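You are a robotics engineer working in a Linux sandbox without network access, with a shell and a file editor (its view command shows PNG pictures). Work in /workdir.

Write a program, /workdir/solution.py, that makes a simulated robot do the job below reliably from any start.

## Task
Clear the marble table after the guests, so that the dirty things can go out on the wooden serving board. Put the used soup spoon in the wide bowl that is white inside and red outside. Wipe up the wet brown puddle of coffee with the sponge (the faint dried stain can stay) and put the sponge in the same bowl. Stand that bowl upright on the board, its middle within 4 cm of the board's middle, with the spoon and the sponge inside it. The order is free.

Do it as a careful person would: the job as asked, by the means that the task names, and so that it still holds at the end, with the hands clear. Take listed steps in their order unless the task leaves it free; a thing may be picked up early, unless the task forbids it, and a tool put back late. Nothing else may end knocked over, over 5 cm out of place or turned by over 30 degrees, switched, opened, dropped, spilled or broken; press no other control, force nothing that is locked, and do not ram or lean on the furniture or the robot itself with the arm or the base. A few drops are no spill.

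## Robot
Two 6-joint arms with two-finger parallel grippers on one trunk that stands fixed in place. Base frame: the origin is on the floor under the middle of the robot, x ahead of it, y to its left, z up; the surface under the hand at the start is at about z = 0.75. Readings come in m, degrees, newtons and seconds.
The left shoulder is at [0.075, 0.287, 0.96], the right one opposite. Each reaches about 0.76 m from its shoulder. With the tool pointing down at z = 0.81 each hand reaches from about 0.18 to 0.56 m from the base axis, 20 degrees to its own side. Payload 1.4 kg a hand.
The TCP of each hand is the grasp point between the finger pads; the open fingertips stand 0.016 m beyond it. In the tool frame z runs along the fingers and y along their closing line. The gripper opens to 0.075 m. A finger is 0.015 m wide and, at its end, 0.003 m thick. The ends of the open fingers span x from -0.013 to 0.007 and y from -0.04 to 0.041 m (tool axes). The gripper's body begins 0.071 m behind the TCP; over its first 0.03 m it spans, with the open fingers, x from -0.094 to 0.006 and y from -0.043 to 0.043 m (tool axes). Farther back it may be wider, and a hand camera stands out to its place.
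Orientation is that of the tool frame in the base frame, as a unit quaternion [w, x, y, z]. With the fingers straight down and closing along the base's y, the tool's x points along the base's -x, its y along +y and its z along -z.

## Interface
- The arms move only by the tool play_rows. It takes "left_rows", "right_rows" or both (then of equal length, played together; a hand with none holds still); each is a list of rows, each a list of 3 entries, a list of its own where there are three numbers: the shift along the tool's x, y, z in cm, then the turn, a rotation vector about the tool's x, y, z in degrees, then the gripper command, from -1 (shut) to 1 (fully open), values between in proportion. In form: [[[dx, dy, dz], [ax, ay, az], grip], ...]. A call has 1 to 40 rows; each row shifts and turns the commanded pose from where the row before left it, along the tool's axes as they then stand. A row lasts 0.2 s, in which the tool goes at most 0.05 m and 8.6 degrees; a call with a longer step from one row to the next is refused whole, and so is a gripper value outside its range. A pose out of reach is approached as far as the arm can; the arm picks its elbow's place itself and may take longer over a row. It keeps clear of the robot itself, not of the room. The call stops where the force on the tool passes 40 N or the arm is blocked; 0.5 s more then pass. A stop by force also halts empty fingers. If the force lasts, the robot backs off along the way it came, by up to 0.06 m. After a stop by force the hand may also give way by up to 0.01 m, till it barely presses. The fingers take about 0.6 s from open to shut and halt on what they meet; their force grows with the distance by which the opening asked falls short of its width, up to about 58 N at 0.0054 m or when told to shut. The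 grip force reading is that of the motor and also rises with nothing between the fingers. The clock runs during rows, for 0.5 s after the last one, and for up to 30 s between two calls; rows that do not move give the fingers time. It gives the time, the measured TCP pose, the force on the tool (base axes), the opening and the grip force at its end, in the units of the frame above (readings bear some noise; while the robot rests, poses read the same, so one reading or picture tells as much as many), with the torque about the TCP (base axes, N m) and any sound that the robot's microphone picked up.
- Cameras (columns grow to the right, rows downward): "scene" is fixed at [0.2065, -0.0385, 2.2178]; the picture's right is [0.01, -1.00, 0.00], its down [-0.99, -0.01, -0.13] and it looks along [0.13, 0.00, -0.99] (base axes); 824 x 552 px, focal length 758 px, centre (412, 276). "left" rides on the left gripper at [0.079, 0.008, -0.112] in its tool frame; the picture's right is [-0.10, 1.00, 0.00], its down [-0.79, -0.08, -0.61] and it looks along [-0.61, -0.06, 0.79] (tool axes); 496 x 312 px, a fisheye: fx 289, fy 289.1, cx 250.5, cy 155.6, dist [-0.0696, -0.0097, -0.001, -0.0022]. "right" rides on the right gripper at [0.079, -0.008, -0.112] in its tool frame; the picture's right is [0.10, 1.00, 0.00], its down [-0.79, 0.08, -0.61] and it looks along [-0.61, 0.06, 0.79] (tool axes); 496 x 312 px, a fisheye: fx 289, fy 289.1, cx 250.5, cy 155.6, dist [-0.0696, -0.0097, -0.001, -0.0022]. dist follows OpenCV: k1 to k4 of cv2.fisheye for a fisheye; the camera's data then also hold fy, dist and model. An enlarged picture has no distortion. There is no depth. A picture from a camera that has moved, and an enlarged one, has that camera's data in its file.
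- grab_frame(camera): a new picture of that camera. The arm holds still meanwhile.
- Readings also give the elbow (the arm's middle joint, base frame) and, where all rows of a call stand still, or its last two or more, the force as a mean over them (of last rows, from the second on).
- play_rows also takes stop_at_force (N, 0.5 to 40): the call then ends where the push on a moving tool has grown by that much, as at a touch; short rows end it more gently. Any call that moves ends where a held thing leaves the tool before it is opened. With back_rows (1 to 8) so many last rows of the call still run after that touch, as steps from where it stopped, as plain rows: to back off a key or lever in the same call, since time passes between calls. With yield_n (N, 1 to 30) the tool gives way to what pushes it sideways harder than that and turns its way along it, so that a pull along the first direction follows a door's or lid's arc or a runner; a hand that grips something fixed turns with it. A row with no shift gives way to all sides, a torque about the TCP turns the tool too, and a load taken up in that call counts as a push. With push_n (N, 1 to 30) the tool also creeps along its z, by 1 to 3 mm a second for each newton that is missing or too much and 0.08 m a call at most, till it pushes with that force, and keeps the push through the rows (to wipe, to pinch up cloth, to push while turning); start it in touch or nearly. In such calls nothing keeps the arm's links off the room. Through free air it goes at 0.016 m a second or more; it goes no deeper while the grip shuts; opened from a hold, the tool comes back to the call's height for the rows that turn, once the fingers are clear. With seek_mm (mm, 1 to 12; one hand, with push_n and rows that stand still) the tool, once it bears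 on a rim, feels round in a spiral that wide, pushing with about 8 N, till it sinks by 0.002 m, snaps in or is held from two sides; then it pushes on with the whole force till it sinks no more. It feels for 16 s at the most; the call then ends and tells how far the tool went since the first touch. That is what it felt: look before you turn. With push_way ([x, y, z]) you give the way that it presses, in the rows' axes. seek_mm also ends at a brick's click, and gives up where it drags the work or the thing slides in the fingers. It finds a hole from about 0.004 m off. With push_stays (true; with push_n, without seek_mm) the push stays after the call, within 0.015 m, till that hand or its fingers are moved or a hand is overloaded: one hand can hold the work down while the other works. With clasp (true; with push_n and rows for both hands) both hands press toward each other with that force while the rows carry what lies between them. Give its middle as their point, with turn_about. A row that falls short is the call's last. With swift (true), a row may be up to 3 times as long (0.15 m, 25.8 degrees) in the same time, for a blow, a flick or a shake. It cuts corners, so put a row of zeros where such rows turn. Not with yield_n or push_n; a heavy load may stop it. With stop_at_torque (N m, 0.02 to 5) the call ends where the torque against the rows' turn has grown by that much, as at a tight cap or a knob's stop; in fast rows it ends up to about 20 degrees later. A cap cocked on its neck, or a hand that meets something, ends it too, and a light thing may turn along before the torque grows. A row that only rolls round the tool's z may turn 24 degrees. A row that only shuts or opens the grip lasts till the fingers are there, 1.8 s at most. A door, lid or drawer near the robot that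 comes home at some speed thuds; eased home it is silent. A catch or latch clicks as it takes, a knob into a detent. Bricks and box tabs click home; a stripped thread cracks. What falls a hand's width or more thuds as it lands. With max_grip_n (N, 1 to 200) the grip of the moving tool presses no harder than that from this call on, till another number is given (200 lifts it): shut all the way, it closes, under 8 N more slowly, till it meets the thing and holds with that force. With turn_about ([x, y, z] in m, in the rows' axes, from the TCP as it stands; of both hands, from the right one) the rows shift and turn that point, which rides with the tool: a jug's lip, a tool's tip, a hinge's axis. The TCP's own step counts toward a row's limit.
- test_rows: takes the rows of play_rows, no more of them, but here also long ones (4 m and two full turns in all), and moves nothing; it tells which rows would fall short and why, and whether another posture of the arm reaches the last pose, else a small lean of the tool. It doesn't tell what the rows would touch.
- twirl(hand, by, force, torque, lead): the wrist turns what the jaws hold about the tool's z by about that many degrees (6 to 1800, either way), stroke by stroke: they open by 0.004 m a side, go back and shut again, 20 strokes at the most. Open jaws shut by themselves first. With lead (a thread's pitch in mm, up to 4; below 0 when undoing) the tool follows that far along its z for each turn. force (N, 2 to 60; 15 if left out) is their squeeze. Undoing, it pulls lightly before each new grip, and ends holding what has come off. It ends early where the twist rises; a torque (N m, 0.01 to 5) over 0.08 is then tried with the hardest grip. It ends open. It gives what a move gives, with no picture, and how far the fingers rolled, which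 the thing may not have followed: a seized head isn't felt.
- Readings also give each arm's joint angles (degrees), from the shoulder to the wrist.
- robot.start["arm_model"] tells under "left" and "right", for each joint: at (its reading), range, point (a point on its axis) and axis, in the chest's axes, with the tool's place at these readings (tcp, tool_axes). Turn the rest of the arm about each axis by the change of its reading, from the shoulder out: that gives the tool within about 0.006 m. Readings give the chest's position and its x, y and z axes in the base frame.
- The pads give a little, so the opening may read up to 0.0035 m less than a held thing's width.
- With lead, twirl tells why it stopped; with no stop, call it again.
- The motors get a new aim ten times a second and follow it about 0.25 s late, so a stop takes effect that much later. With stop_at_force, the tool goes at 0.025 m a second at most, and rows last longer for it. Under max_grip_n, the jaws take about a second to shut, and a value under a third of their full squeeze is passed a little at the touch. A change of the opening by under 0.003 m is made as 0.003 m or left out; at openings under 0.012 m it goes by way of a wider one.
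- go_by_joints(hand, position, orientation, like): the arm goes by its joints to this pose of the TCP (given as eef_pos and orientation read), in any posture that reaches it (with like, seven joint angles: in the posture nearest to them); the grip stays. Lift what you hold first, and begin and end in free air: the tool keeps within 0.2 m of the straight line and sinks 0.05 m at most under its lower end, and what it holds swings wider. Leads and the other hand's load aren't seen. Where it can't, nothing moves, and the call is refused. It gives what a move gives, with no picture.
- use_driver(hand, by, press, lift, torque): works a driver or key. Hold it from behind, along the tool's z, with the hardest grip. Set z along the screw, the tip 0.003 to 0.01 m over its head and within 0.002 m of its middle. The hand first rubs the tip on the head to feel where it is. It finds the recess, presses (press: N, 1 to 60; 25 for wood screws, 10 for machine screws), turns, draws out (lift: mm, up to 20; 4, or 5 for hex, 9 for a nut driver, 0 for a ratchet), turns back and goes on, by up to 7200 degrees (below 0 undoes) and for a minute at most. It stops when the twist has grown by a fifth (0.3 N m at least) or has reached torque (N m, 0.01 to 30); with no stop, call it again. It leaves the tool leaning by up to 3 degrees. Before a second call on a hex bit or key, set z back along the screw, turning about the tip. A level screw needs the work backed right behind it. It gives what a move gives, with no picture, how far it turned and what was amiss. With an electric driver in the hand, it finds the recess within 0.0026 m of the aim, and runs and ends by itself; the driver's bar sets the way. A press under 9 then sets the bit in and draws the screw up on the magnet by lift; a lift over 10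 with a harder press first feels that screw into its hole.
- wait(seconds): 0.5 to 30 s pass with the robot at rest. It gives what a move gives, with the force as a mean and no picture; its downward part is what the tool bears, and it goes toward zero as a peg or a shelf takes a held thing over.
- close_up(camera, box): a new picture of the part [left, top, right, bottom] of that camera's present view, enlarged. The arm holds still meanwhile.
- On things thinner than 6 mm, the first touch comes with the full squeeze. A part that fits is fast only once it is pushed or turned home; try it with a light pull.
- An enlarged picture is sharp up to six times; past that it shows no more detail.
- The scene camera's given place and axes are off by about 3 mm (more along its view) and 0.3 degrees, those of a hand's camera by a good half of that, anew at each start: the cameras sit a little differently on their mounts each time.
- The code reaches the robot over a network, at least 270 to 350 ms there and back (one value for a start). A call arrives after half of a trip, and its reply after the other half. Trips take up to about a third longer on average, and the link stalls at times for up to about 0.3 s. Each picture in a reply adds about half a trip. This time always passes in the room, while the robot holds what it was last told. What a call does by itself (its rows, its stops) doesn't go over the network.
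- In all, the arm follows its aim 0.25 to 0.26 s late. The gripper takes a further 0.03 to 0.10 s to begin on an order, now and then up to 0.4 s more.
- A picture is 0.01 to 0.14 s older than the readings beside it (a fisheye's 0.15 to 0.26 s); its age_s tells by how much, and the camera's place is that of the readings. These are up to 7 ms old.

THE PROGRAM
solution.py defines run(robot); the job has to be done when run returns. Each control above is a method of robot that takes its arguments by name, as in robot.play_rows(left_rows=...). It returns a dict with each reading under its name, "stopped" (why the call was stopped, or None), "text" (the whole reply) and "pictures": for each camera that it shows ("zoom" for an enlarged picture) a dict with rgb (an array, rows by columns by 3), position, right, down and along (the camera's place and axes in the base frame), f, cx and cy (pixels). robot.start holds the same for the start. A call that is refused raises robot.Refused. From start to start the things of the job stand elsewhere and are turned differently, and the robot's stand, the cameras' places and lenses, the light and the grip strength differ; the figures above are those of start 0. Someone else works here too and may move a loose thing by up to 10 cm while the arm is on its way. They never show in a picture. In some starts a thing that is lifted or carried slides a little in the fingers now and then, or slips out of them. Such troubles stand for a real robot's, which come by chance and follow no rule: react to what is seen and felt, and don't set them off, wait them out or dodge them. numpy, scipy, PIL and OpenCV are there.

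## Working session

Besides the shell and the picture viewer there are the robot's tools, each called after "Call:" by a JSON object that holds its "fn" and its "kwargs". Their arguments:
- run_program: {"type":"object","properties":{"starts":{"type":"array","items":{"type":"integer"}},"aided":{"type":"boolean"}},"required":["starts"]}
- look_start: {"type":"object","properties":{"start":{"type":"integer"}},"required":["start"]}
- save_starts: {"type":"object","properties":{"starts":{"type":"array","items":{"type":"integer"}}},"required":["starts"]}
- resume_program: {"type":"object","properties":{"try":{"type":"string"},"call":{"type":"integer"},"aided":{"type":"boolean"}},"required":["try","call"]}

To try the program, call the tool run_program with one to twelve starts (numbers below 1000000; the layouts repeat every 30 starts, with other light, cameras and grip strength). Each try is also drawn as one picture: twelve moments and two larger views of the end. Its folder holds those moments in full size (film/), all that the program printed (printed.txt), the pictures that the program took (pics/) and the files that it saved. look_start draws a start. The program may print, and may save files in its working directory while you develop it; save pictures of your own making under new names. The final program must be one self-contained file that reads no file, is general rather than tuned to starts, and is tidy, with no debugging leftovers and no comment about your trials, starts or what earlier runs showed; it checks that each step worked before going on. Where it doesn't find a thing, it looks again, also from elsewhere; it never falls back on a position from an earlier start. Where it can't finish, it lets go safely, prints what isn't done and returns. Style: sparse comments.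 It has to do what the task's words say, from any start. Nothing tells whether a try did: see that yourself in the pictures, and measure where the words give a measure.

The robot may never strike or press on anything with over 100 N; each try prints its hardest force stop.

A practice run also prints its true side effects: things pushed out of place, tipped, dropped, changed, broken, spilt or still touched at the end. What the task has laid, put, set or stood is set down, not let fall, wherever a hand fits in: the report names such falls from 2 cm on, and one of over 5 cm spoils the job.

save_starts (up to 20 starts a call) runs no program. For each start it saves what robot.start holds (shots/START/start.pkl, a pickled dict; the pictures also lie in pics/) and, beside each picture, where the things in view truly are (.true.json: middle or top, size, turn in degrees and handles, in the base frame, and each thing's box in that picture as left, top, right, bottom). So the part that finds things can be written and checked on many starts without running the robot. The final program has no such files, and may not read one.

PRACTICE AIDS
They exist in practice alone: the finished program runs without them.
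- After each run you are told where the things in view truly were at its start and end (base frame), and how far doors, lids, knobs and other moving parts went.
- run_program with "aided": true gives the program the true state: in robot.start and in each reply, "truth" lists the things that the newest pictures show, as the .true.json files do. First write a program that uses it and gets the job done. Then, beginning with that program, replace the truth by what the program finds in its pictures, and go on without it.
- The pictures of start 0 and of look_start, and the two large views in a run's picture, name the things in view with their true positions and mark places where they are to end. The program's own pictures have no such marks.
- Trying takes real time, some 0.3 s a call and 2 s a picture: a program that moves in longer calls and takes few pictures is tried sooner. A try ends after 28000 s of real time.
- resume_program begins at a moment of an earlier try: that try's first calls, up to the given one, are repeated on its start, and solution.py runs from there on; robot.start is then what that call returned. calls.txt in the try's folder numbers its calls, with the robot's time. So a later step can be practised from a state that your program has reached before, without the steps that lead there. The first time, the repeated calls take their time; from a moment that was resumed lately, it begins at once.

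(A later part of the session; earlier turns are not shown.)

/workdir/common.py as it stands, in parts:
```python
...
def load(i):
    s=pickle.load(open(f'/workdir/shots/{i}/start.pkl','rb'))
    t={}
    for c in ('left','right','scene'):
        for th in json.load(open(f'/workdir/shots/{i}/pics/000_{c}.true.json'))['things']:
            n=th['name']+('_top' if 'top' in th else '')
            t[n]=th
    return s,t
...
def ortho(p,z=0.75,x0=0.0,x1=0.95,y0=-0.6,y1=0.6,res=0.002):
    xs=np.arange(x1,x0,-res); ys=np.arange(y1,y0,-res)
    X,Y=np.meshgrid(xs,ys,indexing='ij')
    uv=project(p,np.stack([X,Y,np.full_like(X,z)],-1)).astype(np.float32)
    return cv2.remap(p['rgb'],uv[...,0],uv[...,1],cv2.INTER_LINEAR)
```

View /workdir/view/z.png

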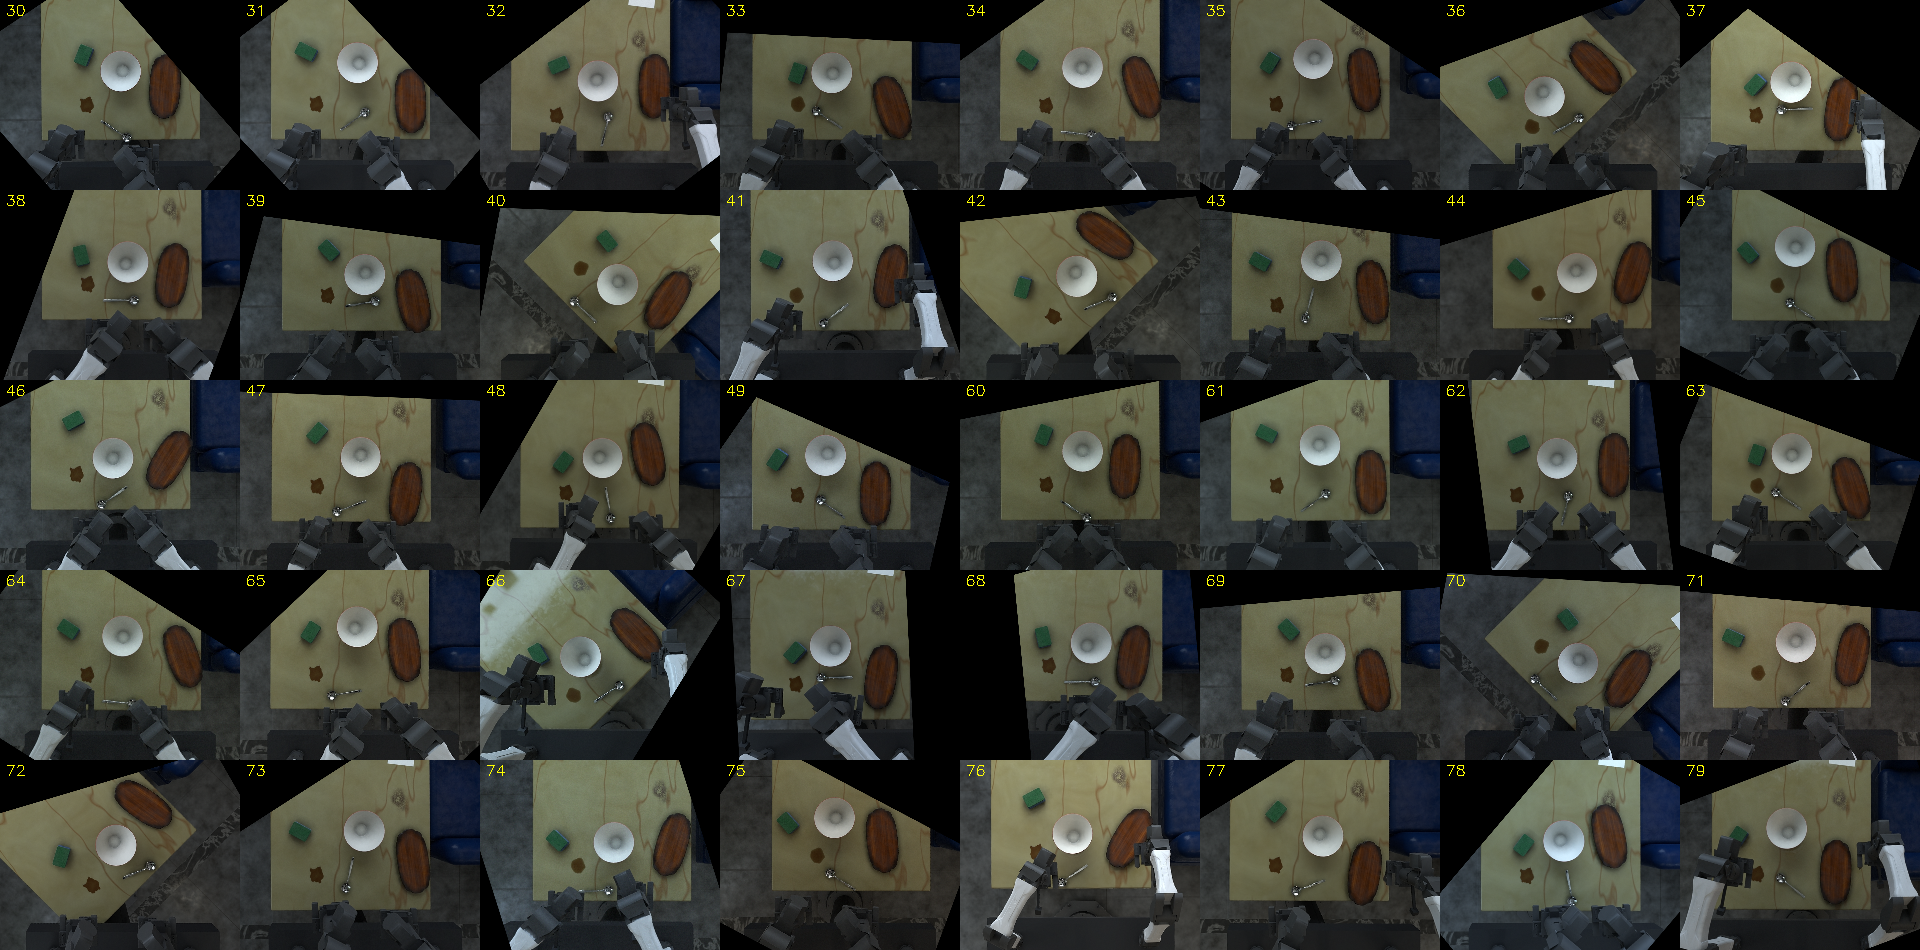

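```bash
cd /workdir && ls -la . dev runs shots | head -120 && cat dev/base.py && cat common.py
```

```text
.:
total 64
drwxr-xr-x  8 agent agent 4096 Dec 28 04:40 .
drwxr-xr-x 22 root  root  4096 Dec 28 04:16 ..
-rw-r--r--  1 agent agent 1046 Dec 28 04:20 common.py
drwxr-xr-x  2 agent agent 4096 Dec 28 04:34 dev
-rw-r--r--  1 agent agent  705 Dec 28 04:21 kin.py
-rw-r--r--  1 agent agent  581 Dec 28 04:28 mont.py
-rw-r--r--  1 agent agent 1022 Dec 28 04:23 ov.py
drwxr-xr-x  2 agent agent 4096 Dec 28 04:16 pics
drwxr-xr-x  9 agent agent 4096 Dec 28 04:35 runs
drwxr-xr-x 62 agent agent 4096 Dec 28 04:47 shots
-rw-r--r--  1 agent agent 8421 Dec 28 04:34 solution.py
drwxr-xr-x  3 agent agent 4096 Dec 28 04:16 start0
-rw-r--r--  1 agent agent  577 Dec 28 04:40 t1.py
drwxr-xr-x  2 agent agent 4096 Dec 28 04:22 view

dev:
total 36
drwxr-xr-x 2 agent agent 4096 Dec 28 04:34 .
drwxr-xr-x 8 agent agent 4096 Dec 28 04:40 ..
-rw-r--r-- 1 agent agent 6641 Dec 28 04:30 base.py
-rw-r--r-- 1 agent agent  577 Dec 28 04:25 e2.py
-rw-r--r-- 1 agent agent  985 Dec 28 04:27 e3.py
-rw-r--r-- 1 agent agent 1816 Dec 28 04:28 e4.py
-rw-r--r-- 1 agent agent 1549 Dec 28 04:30 e5.py
-rw-r--r-- 1 agent agent 1780 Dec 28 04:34 e6.py

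runs:
total 36
drwxr-xr-x 9 agent agent 4096 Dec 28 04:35 .
drwxr-xr-x 8 agent agent 4096 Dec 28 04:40 ..
drwxr-xr-x 4 agent agent 4096 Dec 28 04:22 002_start1
drwxr-xr-x 4 agent agent 4096 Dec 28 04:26 003_start6
drwxr-xr-x 4 agent agent 4096 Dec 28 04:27 004_start1
drwxr-xr-x 4 agent agent 4096 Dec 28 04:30 005_start0
drwxr-xr-x 4 agent agent 4096 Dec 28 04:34 006_start7
drwxr-xr-x 4 agent agent 4096 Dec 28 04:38 007_start10
drwxr-xr-x 4 agent agent 4096 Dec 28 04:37 007_start16

shots:
total 248
drwxr-xr-x 62 agent agent 4096 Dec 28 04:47 .
drwxr-xr-x  8 agent agent 4096 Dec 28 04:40 ..
drwxr-xr-x  3 agent agent 4096 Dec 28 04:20 0
drwxr-xr-x  3 agent agent 4096 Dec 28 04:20 1
drwxr-xr-x  3 agent agent 4096 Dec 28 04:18 10
drwxr-xr-x  3 agent agent 4096 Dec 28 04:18 11
drwxr-xr-x  3 agent agent 4096 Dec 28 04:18 12
drwxr-xr-x  3 agent agent 4096 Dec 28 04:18 13
drwxr-xr-x  3 agent agent 4096 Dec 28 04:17 14
drwxr-xr-x  3 agent agent 4096 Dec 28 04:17 15
drwxr-xr-x  3 agent agent 4096 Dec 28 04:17 16
drwxr-xr-x  3 agent agent 4096 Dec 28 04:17 17
drwxr-xr-x  3 agent agent 4096 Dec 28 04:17 18
drwxr-xr-x  3 agent agent 4096 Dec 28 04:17 19
drwxr-xr-x  3 agent agent 4096 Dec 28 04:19 2
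drwxr-xr-x  3 agent agent 4096 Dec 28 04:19 3
drwxr-xr-x  3 agent agent 4096 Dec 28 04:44 30
drwxr-xr-x  3 agent agent 4096 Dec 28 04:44 31
drwxr-xr-x  3 agent agent 4096 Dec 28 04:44 32
drwxr-xr-x  3 agent agent 4096 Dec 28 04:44 33
drwxr-xr-x  3 agent agent 4096 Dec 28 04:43 34
drwxr-xr-x  3 agent agent 4096 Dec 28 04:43 35
drwxr-xr-x  3 agent agent 4096 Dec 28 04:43 36
drwxr-xr-x  3 agent agent 4096 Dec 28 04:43 37
drwxr-xr-x  3 agent agent 4096 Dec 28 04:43 38
drwxr-xr-x  3 agent agent 4096 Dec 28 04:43 39
drwxr-xr-x  3 agent agent 4096 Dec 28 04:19 4
drwxr-xr-x  3 agent agent 4096 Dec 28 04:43 40
drwxr-xr-x  3 agent agent 4096 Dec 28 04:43 41
drwxr-xr-x  3 agent agent 4096 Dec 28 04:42 42
drwxr-xr-x  3 agent agent 4096 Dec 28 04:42 43
drwxr-xr-x  3 agent agent 4096 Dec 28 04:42 44
drwxr-xr-x  3 agent agent 4096 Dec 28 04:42 45
drwxr-xr-x  3 agent agent 4096 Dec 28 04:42 46
drwxr-xr-x  3 agent agent 4096 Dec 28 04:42 47
drwxr-xr-x  3 agent agent 4096 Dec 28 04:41 48
drwxr-xr-x  3 agent agent 4096 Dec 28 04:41 49
drwxr-xr-x  3 agent agent 4096 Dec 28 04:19 5
drwxr-xr-x  3 agent agent 4096 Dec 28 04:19 6
drwxr-xr-x  3 agent agent 4096 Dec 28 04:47 60
drwxr-xr-x  3 agent agent 4096 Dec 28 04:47 61
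drwxr-xr-x  3 agent agent 4096 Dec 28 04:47 62
drwxr-xr-x  3 agent agent 4096 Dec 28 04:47 63
drwxr-xr-x  3 agent agent 4096 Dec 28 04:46 64
drwxr-xr-x  3 agent agent 4096 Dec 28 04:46 65
drwxr-xr-x  3 agent agent 4096 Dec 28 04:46 66
drwxr-xr-x  3 agent agent 4096 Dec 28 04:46 67
drwxr-xr-x  3 agent agent 4096 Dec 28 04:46 68
drwxr-xr-x  3 agent agent 4096 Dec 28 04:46 69
drwxr-xr-x  3 agent agent 4096 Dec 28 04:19 7
drwxr-xr-x  3 agent agent 4096 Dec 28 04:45 70
drwxr-xr-x  3 agent agent 4096 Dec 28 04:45 71
drwxr-xr-x  3 agent agent 4096 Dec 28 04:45 72
drwxr-xr-x  3 agent agent 4096 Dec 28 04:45 73
drwxr-xr-x  3 agent agent 4096 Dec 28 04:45 74
drwxr-xr-x  3 agent agent 4096 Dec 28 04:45 75
drwxr-xr-x  3 agent agent 4096 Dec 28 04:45 76
drwxr-xr-x  3 agent agent 4096 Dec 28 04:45 77
drwxr-xr-x  3 agent agent 4096 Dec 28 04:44 78
drwxr-xr-x  3 agent agent 4096 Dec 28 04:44 79
drwxr-xr-x  3 agent agent 4096 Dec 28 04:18 8
drwxr-xr-x  3 agent agent 4096 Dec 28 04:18 9
import numpy as np
import cv2
from scipy.spatial.transform import Rotation as Rot

TABLE = 0.75
UP = np.array([0.0, 0.0, 1.0])
DOWN = np.diag([-1.0, 1.0, -1.0])
SIDE = {'left': 1, 'right': -1}
UPPER, FORE, FORE_BEND = 0.264, np.hypot(0.245, 0.06), np.arctan2(0.06, 0.245)
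WRIST, HAND, CRANK = 0.074, 0.1663, 0.044
Q_MIN = np.radians([-148, -88, 2, -88, -88, -118])
Q_MAX = np.radians([173, 118, 175, 88, 88, 118])

def turn(v):
    return Rot.from_rotvec(v).as_matrix()

def rz(a):
    c, s = np.cos(a), np.sin(a)
    return np.array([[c, -s, 0], [s, c, 0], [0, 0, 1.0]])

def ry(a):
    c, s = np.cos(a), np.sin(a)
    return np.array([[c, 0, s], [0, 1.0, 0], [-s, 0, c]])

def rx(a):
    c, s = np.cos(a), np.sin(a)
    return np.array([[1.0, 0, 0], [0, c, -s], [0, s, c]])

def aim(yaw, pitch=0.0, lean=0.0):
    return rz(yaw) @ rx(lean) @ ry(-pitch) @ DOWN

def wrap(a):
    return (a + np.pi) % (2 * np.pi) - np.pi

def foot(hand):
    return np.array([0.06, 0.3 * SIDE[hand], 0.96])

def fk(hand, q):
    a = q[1] + q[2] - np.pi / 2
    pitch = a + q[3]
    arm = (np.array([0.02, 0, 0]) + UPPER * ry(q[1])[:, 2] + FORE * ry(a - FORE_BEND)[:, 0]
           + WRIST * ry(pitch)[:, 0])
    R = rz(q[0]) @ ry(pitch - np.pi / 2) @ rx(q[4]) @ rz(q[5]) @ DOWN
    return foot(hand) + rz(q[0]) @ arm + R @ [CRANK, 0, HAND], R

def ik(hand, p, R):
    w = p - R @ [CRANK, 0, HAND] - foot(hand)
    q0 = np.arctan2(w[1], w[0])
    M = rz(-q0) @ R @ DOWN
    q4 = np.arcsin(np.clip(-M[1, 2], -1, 1))
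    q5 = np.arctan2(M[1, 0], M[1, 1])
    pitch = np.arctan2(M[0, 2], M[2, 2]) + np.pi / 2
    r = np.hypot(w[0], w[1]) - 0.02 - WRIST * np.cos(pitch)
    z = w[2] + WRIST * np.sin(pitch)
    d = np.hypot(r, z)
    inner = np.arccos(np.clip((UPPER ** 2 + FORE ** 2 - d * d) / (2 * UPPER * FORE), -1, 1))
    q1 = np.arctan2(r, z) - np.arccos(np.clip((UPPER ** 2 + d * d - FORE ** 2) / (2 * UPPER * d), -1, 1))
    q2 = np.pi - inner + FORE_BEND
    q = np.array([q0, q1, q2, wrap(pitch - q1 - q2 + np.pi / 2), q4, q5])
    return q, min(UPPER + FORE - d, 0.2 * np.min(q - Q_MIN), 0.2 * np.min(Q_MAX - q))

def project(cam, P):
    d = np.asarray(P, float) - cam['position']
    x, y, z = d @ cam['right'], d @ cam['down'], d @ cam['along']
    if cam.get('model') == 'fisheye':
        r = np.hypot(x, y) + 1e-9
        t = np.arctan2(r, z)
        t = t * np.polyval([*cam['dist'][::-1], 1], t * t)
        return np.stack([cam['cx'] + cam['f'] * t * x / r, cam['cy'] + cam['fy'] * t * y / r], -1)
    return np.stack([cam['cx'] + cam['f'] * x / z, cam['cy'] + cam['f'] * y / z], -1)

class Arm:
    def __init__(self, robot, hand):
        self.robot, self.hand, self.grip = robot, hand, 1.0
        self.read(robot.start)
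        self.cp, self.cR = self.p.copy(), self.R.copy()

    def read(self, r):
        h = self.hand
        w, x, y, z = r[h + '_orientation']
        self.p, self.R = np.array(r[h + '_eef_pos']), Rot.from_quat([x, y, z, w]).as_matrix()
        self.width, self.force = r[h + '_width'], np.array(r[h + '_ft_force'])
        self.reply = r

    def play(self, poses, grip=None, **opts):
        self.grip = self.grip if grip is None else grip
        for i in range(0, len(poses), 40):
            rows = []
            for p, R in poses[i:i + 40]:
                shift = self.cR.T @ (p - self.cp) * 100
                spin = Rot.from_matrix(self.cR.T @ R).as_rotvec(degrees=True)
                rows.append([shift.tolist(), spin.tolist(), float(self.grip)])
                self.cp, self.cR = np.array(p, float), R
            r = self.robot.play_rows(**{self.hand + '_rows': rows}, **opts)
            self.read(r)
            if r['stopped']:
                self.cp, self.cR = self.p.copy(), self.R.copy()
                return r['stopped']

    def segment(self, a, b, step):
        spin = Rot.from_matrix(a[1].T @ b[1]).as_rotvec()
        n = int(max(np.linalg.norm(b[0] - a[0]) / step, np.linalg.norm(spin) / min(0.14, 5 * step))) + 1
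        return [(a[0] + (b[0] - a[0]) * k / n, a[1] @ turn(spin * k / n)) for k in range(1, n + 1)]

    def line(self, p, R=None, step=0.03, grip=None, **opts):
        R = self.cR if R is None else R
        return self.play(self.segment((self.cp, self.cR), (np.array(p, float), R), step), grip, **opts)

    def swing(self, p, R, step=0.04, grip=None, **opts):
        qa, qb = ik(self.hand, self.cp, self.cR)[0], ik(self.hand, np.array(p, float), R)[0]
        n = int(max(1.3 * np.linalg.norm(p - self.cp) / step, np.abs(qb - qa).max() / (2.6 * step))) + 1
        poses = [(self.cp, self.cR)]
        for k in range(1, n + 1):
            poses += self.segment(poses[-1], fk(self.hand, qa + (qb - qa) * k / n), 0.048)
        return self.play(poses[1:], grip, **opts)

    def jaws(self, width, **opts):
        return self.play([(self.cp, self.cR)], np.clip(width / 0.0375 - 1, -1, 1), **opts)

    def log(self, tag, stop=None):
        r = self.reply; h = self.hand
        e = np.degrees(Rot.from_matrix(self.R @ self.cR.T).as_rotvec())
        print(f"[{r['time']:.1f}] {h} {tag}: p {self.p.round(4)} p-cmd {((self.p-self.cp)*1000).round(1)} rot {e.round(1)} F {self.force} T {r[h+'_ft_torque']} w {self.width} gf {r[h+'_grip_force']} stop {r['stopped']}", {k: v for k, v in r.items() if 'sound' in k or 'heard' in k or 'short' in k} or '')

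def truth(r):
    return {t['name'].split()[-1] + ('_top' if 'top' in t else ''): t for t in r['truth']}

def zoom(robot, cam, P, half):
    u, v = project(cam, P)
    w = half * cam['f'] / np.linalg.norm(np.array(P) - cam['position'])
    box = [int(max(0, u - w)), int(max(0, v - w)), int(min(824, u + w)), int(min(552, v + w))]
    return robot.close_up(camera='scene', box=box)

def ortho(cam, z, centre, half, res):
    t = np.arange(-half, half, res) + res / 2
    X, Y = np.meshgrid(centre[0] - t, centre[1] - t, indexing='ij')
    uv = project(cam, np.stack([X, Y, np.full_like(X, z)], -1)).astype(np.float32)
    return cv2.remap(cam['rgb'], uv[..., 0], uv[..., 1], cv2.INTER_LINEAR), X, Y

def sponge_truth(T):
    k = np.array(T['sponge']['corners'])[:, :2]
    e = max((k[1] - k[0], k[2] - k[1]), key=np.linalg.norm)
    return np.array(T['sponge']['centre']), np.arctan2(e[1], e[0])

def settle(A, p, R, n=2):
    for _ in range(n):
        A.line(A.cp + p - A.p, R @ A.R.T @ A.cR)

def peek(robot, tag, cam, names):
    r = robot.grab_frame(camera=cam); T = truth(r)
    print('   ', tag, {k: (v.get('centre'), v.get('tilt', v.get('top_z')), v.get('yaw')) for k, v in T.items() if k in names})
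    return T

def dq(A):
    return np.degrees(ik(A.hand, A.p, A.R)[0] - ik(A.hand, A.cp, A.cR)[0]).round(2)
import pickle, json, numpy as np, cv2
def load(i):
    s=pickle.load(open(f'/workdir/shots/{i}/start.pkl','rb'))
    t={}
    for c in ('left','right','scene'):
        for th in json.load(open(f'/workdir/shots/{i}/pics/000_{c}.true.json'))['things']:
            n=th['name']+('_top' if 'top' in th else '')
            t[n]=th
    return s,t
def project(p,P):
    d=np.asarray(P,float)-p['position']
    x,y,z=d@p['right'],d@p['down'],d@p['along']
    if p.get('model')=='fisheye':
        r=np.hypot(x,y)+1e-9; th=np.arctan2(r,z); k=p['dist']
        td=th*(1+k[0]*th**2+k[1]*th**4+k[2]*th**6+k[3]*th**8)
        return np.stack([p['cx']+p['f']*td*x/r,p['cy']+p['fy']*td*y/r],-1)
    return np.stack([p['cx']+p['f']*x/z,p['cy']+p['f']*y/z],-1)
def ortho(p,z=0.75,x0=0.0,x1=0.95,y0=-0.6,y1=0.6,res=0.002):
    xs=np.arange(x1,x0,-res); ys=np.arange(y1,y0,-res)
    X,Y=np.meshgrid(xs,ys,indexing='ij')
    uv=project(p,np.stack([X,Y,np.full_like(X,z)],-1)).astype(np.float32)
    return cv2.remap(p['rgb'],uv[...,0],uv[...,1],cv2.INTER_LINEAR)
```

```bash
cd /workdir && for f in dev/e4.py dev/e5.py dev/e6.py; do echo "=== $f"; cat $f; done; cat mont.py
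```

```text
=== dev/e4.py
def pinch(c,az,sgn,base=TABLE,wall=np.radians(33),depth=0.02):
    a=np.array([np.cos(az),np.sin(az),0])
    z=-a*np.sin(wall)-UP*np.cos(wall); x=sgn*np.cross(UP,a)
    R=np.column_stack([x,np.cross(z,x),z])
    return np.array([c[0],c[1],base+.085])+.093*a+depth*z+0.008*x,R
def peek(robot,tag,cam='left'):
    r=robot.grab_frame(camera=cam); T=truth(r)
    print('   ',tag,{k:(v.get('centre'),v.get('tilt'),v.get('yaw')) for k,v in T.items() if k in('bowl','board')})
def run(robot):
    L,Rr=Arm(robot,'left'),Arm(robot,'right')
    T=truth(robot.start)
    c=np.array(T['bowl']['centre']); b=np.array(T['board_top']['top'])
    R=aim(np.radians(-75),np.radians(25)); p=np.array([0.46,0.22,0.86])
    L.swing(np.array([0.3,0.3,1.0]),aim(0));L.swing(p,R); L.log('pose')
    d=c-foot('right'); az=np.arctan2(-d[1],-d[0])
    d=b-foot('right'); az2=np.arctan2(-d[1],-d[0])
    for sgn in (1,-1):
        print(sgn,[(np.degrees(q).round(),m) for q,m in (ik('right',*pinch(c,az,sgn)),ik('right',*pinch(b,az2,sgn,.768)))])
    sgn=1
    p,R=pinch(c,az,sgn)
    Rr.swing(p-0.07*R[:,2]+.02*UP,R,grip=0.2); Rr.log('pre')
    robot.grab_frame(camera='right')
    Rr.line(p,step=0.015); Rr.log('at')
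    robot.grab_frame(camera='right'); peek(robot,'at')
    Rr.jaws(0); Rr.log('shut'); peek(robot,'shut')
    robot.grab_frame(camera='right')
    for k in range(4):
        Rr.line(Rr.cp+.012*UP,step=.005); Rr.log('lift'); peek(robot,'lift')
    p2,R2=pinch(b,az2,sgn,.768)
    Rr.line(p2+.03*UP,R2,step=.012); Rr.log('over'); peek(robot,'over'); peek(robot,'over','scene')
    for k in range(8):
        Rr.line(Rr.cp-.005*UP,step=.005); Rr.log('down'); 
        if k%2: peek(robot,'down')
    Rr.jaws(0.04); Rr.log('open'); peek(robot,'open')
    Rr.line(Rr.cp-0.07*R2[:,2],step=.015); Rr.log('back'); peek(robot,'back')
=== dev/e5.py
def run(robot):
    L,Rr=Arm(robot,'left'),Arm(robot,'right')
    T=truth(robot.start); cam=robot.start['pictures']['scene']
    im,X,Y=ortho(cam,TABLE,(0.42,0.2),0.12,0.002); f=im.astype(float)+1
    m=(f[...,0]/f[...,1]>1.4); pud=np.array([X[m].mean(),Y[m].mean(),TABLE]); print('puddle',pud,m.sum()*4e-2,'cm2')
    zoom(robot,cam,pud,0.1)
    Rr.swing(np.array([0.29,-0.02,0.86]),aim(np.radians(62),np.radians(25))); Rr.log('watch')
    c,yaw=sponge_truth(T); yaw=wrap(2*yaw)/2; print(c,yaw)
    R=aim(yaw,np.radians(15)); p=np.array([c[0],c[1],0.774]); print(ik('left',p,R))
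    L.swing(p+.06*UP,R); settle(L,p+.06*UP,R,1); L.log('pre'); robot.grab_frame(camera='left')
    L.line(L.cp-.03*UP,step=.015); L.log('pre2'); robot.grab_frame(camera='left')
    L.line(L.cp-.03*UP,step=.01); L.log('at'); robot.grab_frame(camera='left'); peek(robot,'at','right',['sponge'])
    L.jaws(0,max_grip_n=20); L.log('shut'); robot.grab_frame(camera='left'); peek(robot,'shut','right',['sponge'])
    L.line(L.cp+.04*UP,step=.015); L.log('lift'); peek(robot,'lift','right',['sponge'])
    R=aim(0,np.radians(15)); a=pud+[-0.0,0.07,0.024]
    L.line(a+.03*UP,R); L.log('over')
    for k in range(5):
        L.line(L.cp-.01*UP,step=.005); L.log('down')
    peek(robot,'down','right',['sponge'])
    for k in range(4):
        L.line(L.cp+[0,-.035,0],step=.01); L.log('wipe'); peek(robot,'wipe','right',['sponge'])
    L.line(L.cp+.08*UP,step=.015); L.log('up'); peek(robot,'up','right',['sponge'])
    L.line(np.array([0.3,0.4,0.85])); zoom(robot,cam,pud,0.1)
=== dev/e6.py
def run(robot):
    L,Rr=Arm(robot,'left'),Arm(robot,'right')
    T=truth(robot.start); cam=robot.start['pictures']['scene']
    Rr.swing(np.array([0.2,-0.45,1.0]),aim(-0.8))
    c,yaw=sponge_truth(T)
    d=c-foot('left'); az=np.arctan2(d[1],d[0]); u=np.array([np.cos(az),np.sin(az),0])
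    R=aim(az-np.pi/2,0,np.radians(52))
    tip=np.array([c[0],c[1],0.782])-0.005*u; p=tip-0.016*R[:,2]
    print(ik('left',p,R),ik('left',p+.04*UP,R))
    L.swing(p+.04*UP,R,grip=-1); settle(L,p+.03*UP,R,1); L.log('pre'); robot.grab_frame(camera='left')
    for k in range(6):
        L.line(L.cp-.01*UP,step=.005); L.log('down')
    robot.grab_frame(camera='left'); peek(robot,'down','scene',['sponge'])
    for k in range(4):
        L.line(L.cp-.03*u,step=.008); L.log('drag'); peek(robot,'drag','left',['sponge'])
    L.line(L.cp+.08*UP); L.log('up'); peek(robot,'up','left',['sponge'])
    L.swing(np.array([0.2,0.45,1.0]),aim(0.8))
    # spoon
    s=T['spoon']; y=np.radians(s['yaw']); e=np.array([np.cos(y),np.sin(y),0]); g=np.array(s['centre'])+0.015*e
    g[2]=TABLE+0.016
    d=g-foot('right'); az=np.arctan2(d[1],d[0]); yaw=az+wrap(2*(y-az))/2
    R=aim(yaw,np.radians(10)); print(ik('right',g,R))
    Rr.swing(g+.06*UP,R,grip=0.2); settle(Rr,g+.04*UP,R,1); Rr.log('pre'); robot.grab_frame(camera='right')
    Rr.line(Rr.cp-.025*UP,step=.01); Rr.log('pre')
    for k in range(7):
        Rr.line(Rr.cp-.004*UP,step=.005); Rr.log('down')
    robot.grab_frame(camera='right')
    Rr.line(Rr.cp+.012*UP,step=.005); Rr.log('ease')
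    Rr.jaws(0); Rr.log('shut'); peek(robot,'shut','right',['spoon'])
    Rr.line(Rr.cp+.05*UP,step=.01); Rr.log('lift'); peek(robot,'lift','right',['spoon'])
    Rr.line(Rr.cp-.05*UP,step=.01); Rr.log('back'); Rr.jaws(.03); Rr.line(Rr.cp+.05*UP,step=.01)
import sys,cv2,numpy as np
# usage: mont.py out cols height files...
out,cols,H=sys.argv[1],int(sys.argv[2]),int(sys.argv[3])
ims=[]
for f in sys.argv[4:]:
    im=cv2.imread(f); im=cv2.resize(im,(int(im.shape[1]*H/im.shape[0]),H),interpolation=cv2.INTER_AREA if im.shape[0]>H else cv2.INTER_CUBIC)
    cv2.putText(im,'/'.join(f.split('/')[-3::2])[:-4],(3,14),0,0.45,(0,255,255),1)
    ims.append(im)
rows=[np.hstack(ims[i:i+cols]) for i in range(0,len(ims),cols)]
W=max(r.shape[1] for r in rows)
cv2.imwrite(out,np.vstack([np.pad(r,((0,0),(0,W-r.shape[1]),(0,0))) for r in rows]))
```

View /workdir/start0/pics/000_scene.png

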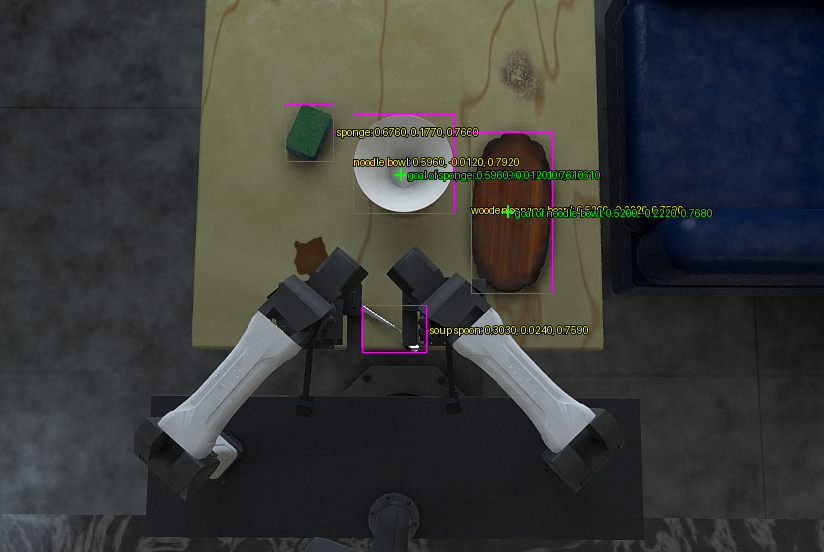

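```bash
cd /workdir && cat > t2.py <<'E'
from common import *
ims=[]
for i in range(20):
    s,t=load(i)
    im=ortho(s['pictures']['scene'],0.75,0.1,0.9,-0.6,0.6,0.003)[...,::-1].copy()
    cv2.putText(im,str(i),(3,14),0,0.5,(0,255,255),1)
    ims.append(im)
cv2.imwrite('view/z.png',np.vstack([np.hstack(ims[i:i+4]) for i in range(0,20,4)]))
s,t=load(0)
for k,v in t.items(): print(k,v)
print({k:(v if k not in('pictures','text','arm_model') else '...') for k,v in s.items()})
print({k:(v if k!='rgb' else v.shape) for k,v in s['pictures']['left'].items()})
E
python3 t2.py
```

```text
soup spoon {'name': 'soup spoon', 'centre': [0.303, 0.024, 0.759], 'size': [0.177, 0.045, 0.018], 'yaw': -121.0, 'tilt': 0, 'foot_top_z': [0.75, 0.768], 'handles': [[0.316, 0.045, 0.759]], 'box': [362, 305, 426, 352]}
noodle bowl {'name': 'noodle bowl', 'centre': [0.596, -0.012, 0.792], 'size': [0.19, 0.187, 0.085], 'yaw': 85.0, 'tilt': 0, 'foot_top_z': [0.75, 0.835], 'box': [353, 114, 454, 213]}
sponge {'name': 'sponge', 'centre': [0.676, 0.177, 0.766], 'corners': [[0.706, 0.132, 0.753], [0.729, 0.188, 0.767], [0.646, 0.221, 0.779], [0.623, 0.166, 0.753]], 'top_z': 0.782, 'box': [285, 104, 333, 161]}
wooden serving board_top {'name': 'wooden serving board', 'top': [0.52, -0.222, 0.768], 'size': [0.26, 0.12], 'yaw': 176.0}
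wooden serving board {'name': 'wooden serving board', 'centre': [0.52, -0.222, 0.759], 'size': [0.32, 0.154, 0.018], 'yaw': 176.0, 'tilt': 0, 'foot_top_z': [0.75, 0.768], 'box': [471, 132, 552, 293]}
{'stopped': None, 'text': '...', 'time': 0.0, 'left_eef_pos': [0.2506, 0.1105, 1.026], 'left_orientation': [0.003, 0.003, 1.0, 0.003], 'left_ft_force': [-0.1, -0.1, 0.2], 'left_ft_torque': [-0.02, -0.01, -0.04], 'left_width': 0.0749, 'left_grip_force': 0.0, 'left_joint angles': [39.2, 7.2, 0.0, 86.4, 86.4, 90.4, 38.9], 'left_elbow': [0.1009, 0.2658, 1.2221], 'right_eef_pos': [0.2575, -0.0865, 1.0264], 'right_orientation': [-0.002, -0.002, 1.0, 0.002], 'right_ft_force': [0.6, -0.3, 0.1], 'right_ft_torque': [0.0, 0.0, -0.04], 'right_width': 0.0749, 'right_grip_force': 0.1, 'right_joint angles': [41.3, 12.0, 0.0, 80.7, 87.3, 89.7, 41.1], 'right_elbow': [0.1162, -0.2502, 1.2181], 'chest position': [0.0, 0.0, 0.9599], 'chest axes': [[1.0, -0.0004, 0.0], [0.0004, 1.0, 0.0], [0.0, 0.0, 1.0]], 'pictures': '...', 'arm_model': '...'}
{'position': array([0.1719, 0.1175, 1.1384]), 'right': array([0.1019, 0.9948, 0.0054]), 'down': array([ 0.7842, -0.0837,  0.6147]), 'along': array([ 0.612 , -0.0584, -0.7887]), 'f': 289.0, 'cx': 250.5, 'cy': 155.6, 'fy': 289.1, 'dist': array([-0.0696, -0.0097, -0.001 , -0.0022]), 'model': 'fisheye', 'age_s': 0.187, 'rgb': (312, 496, 3)}
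```

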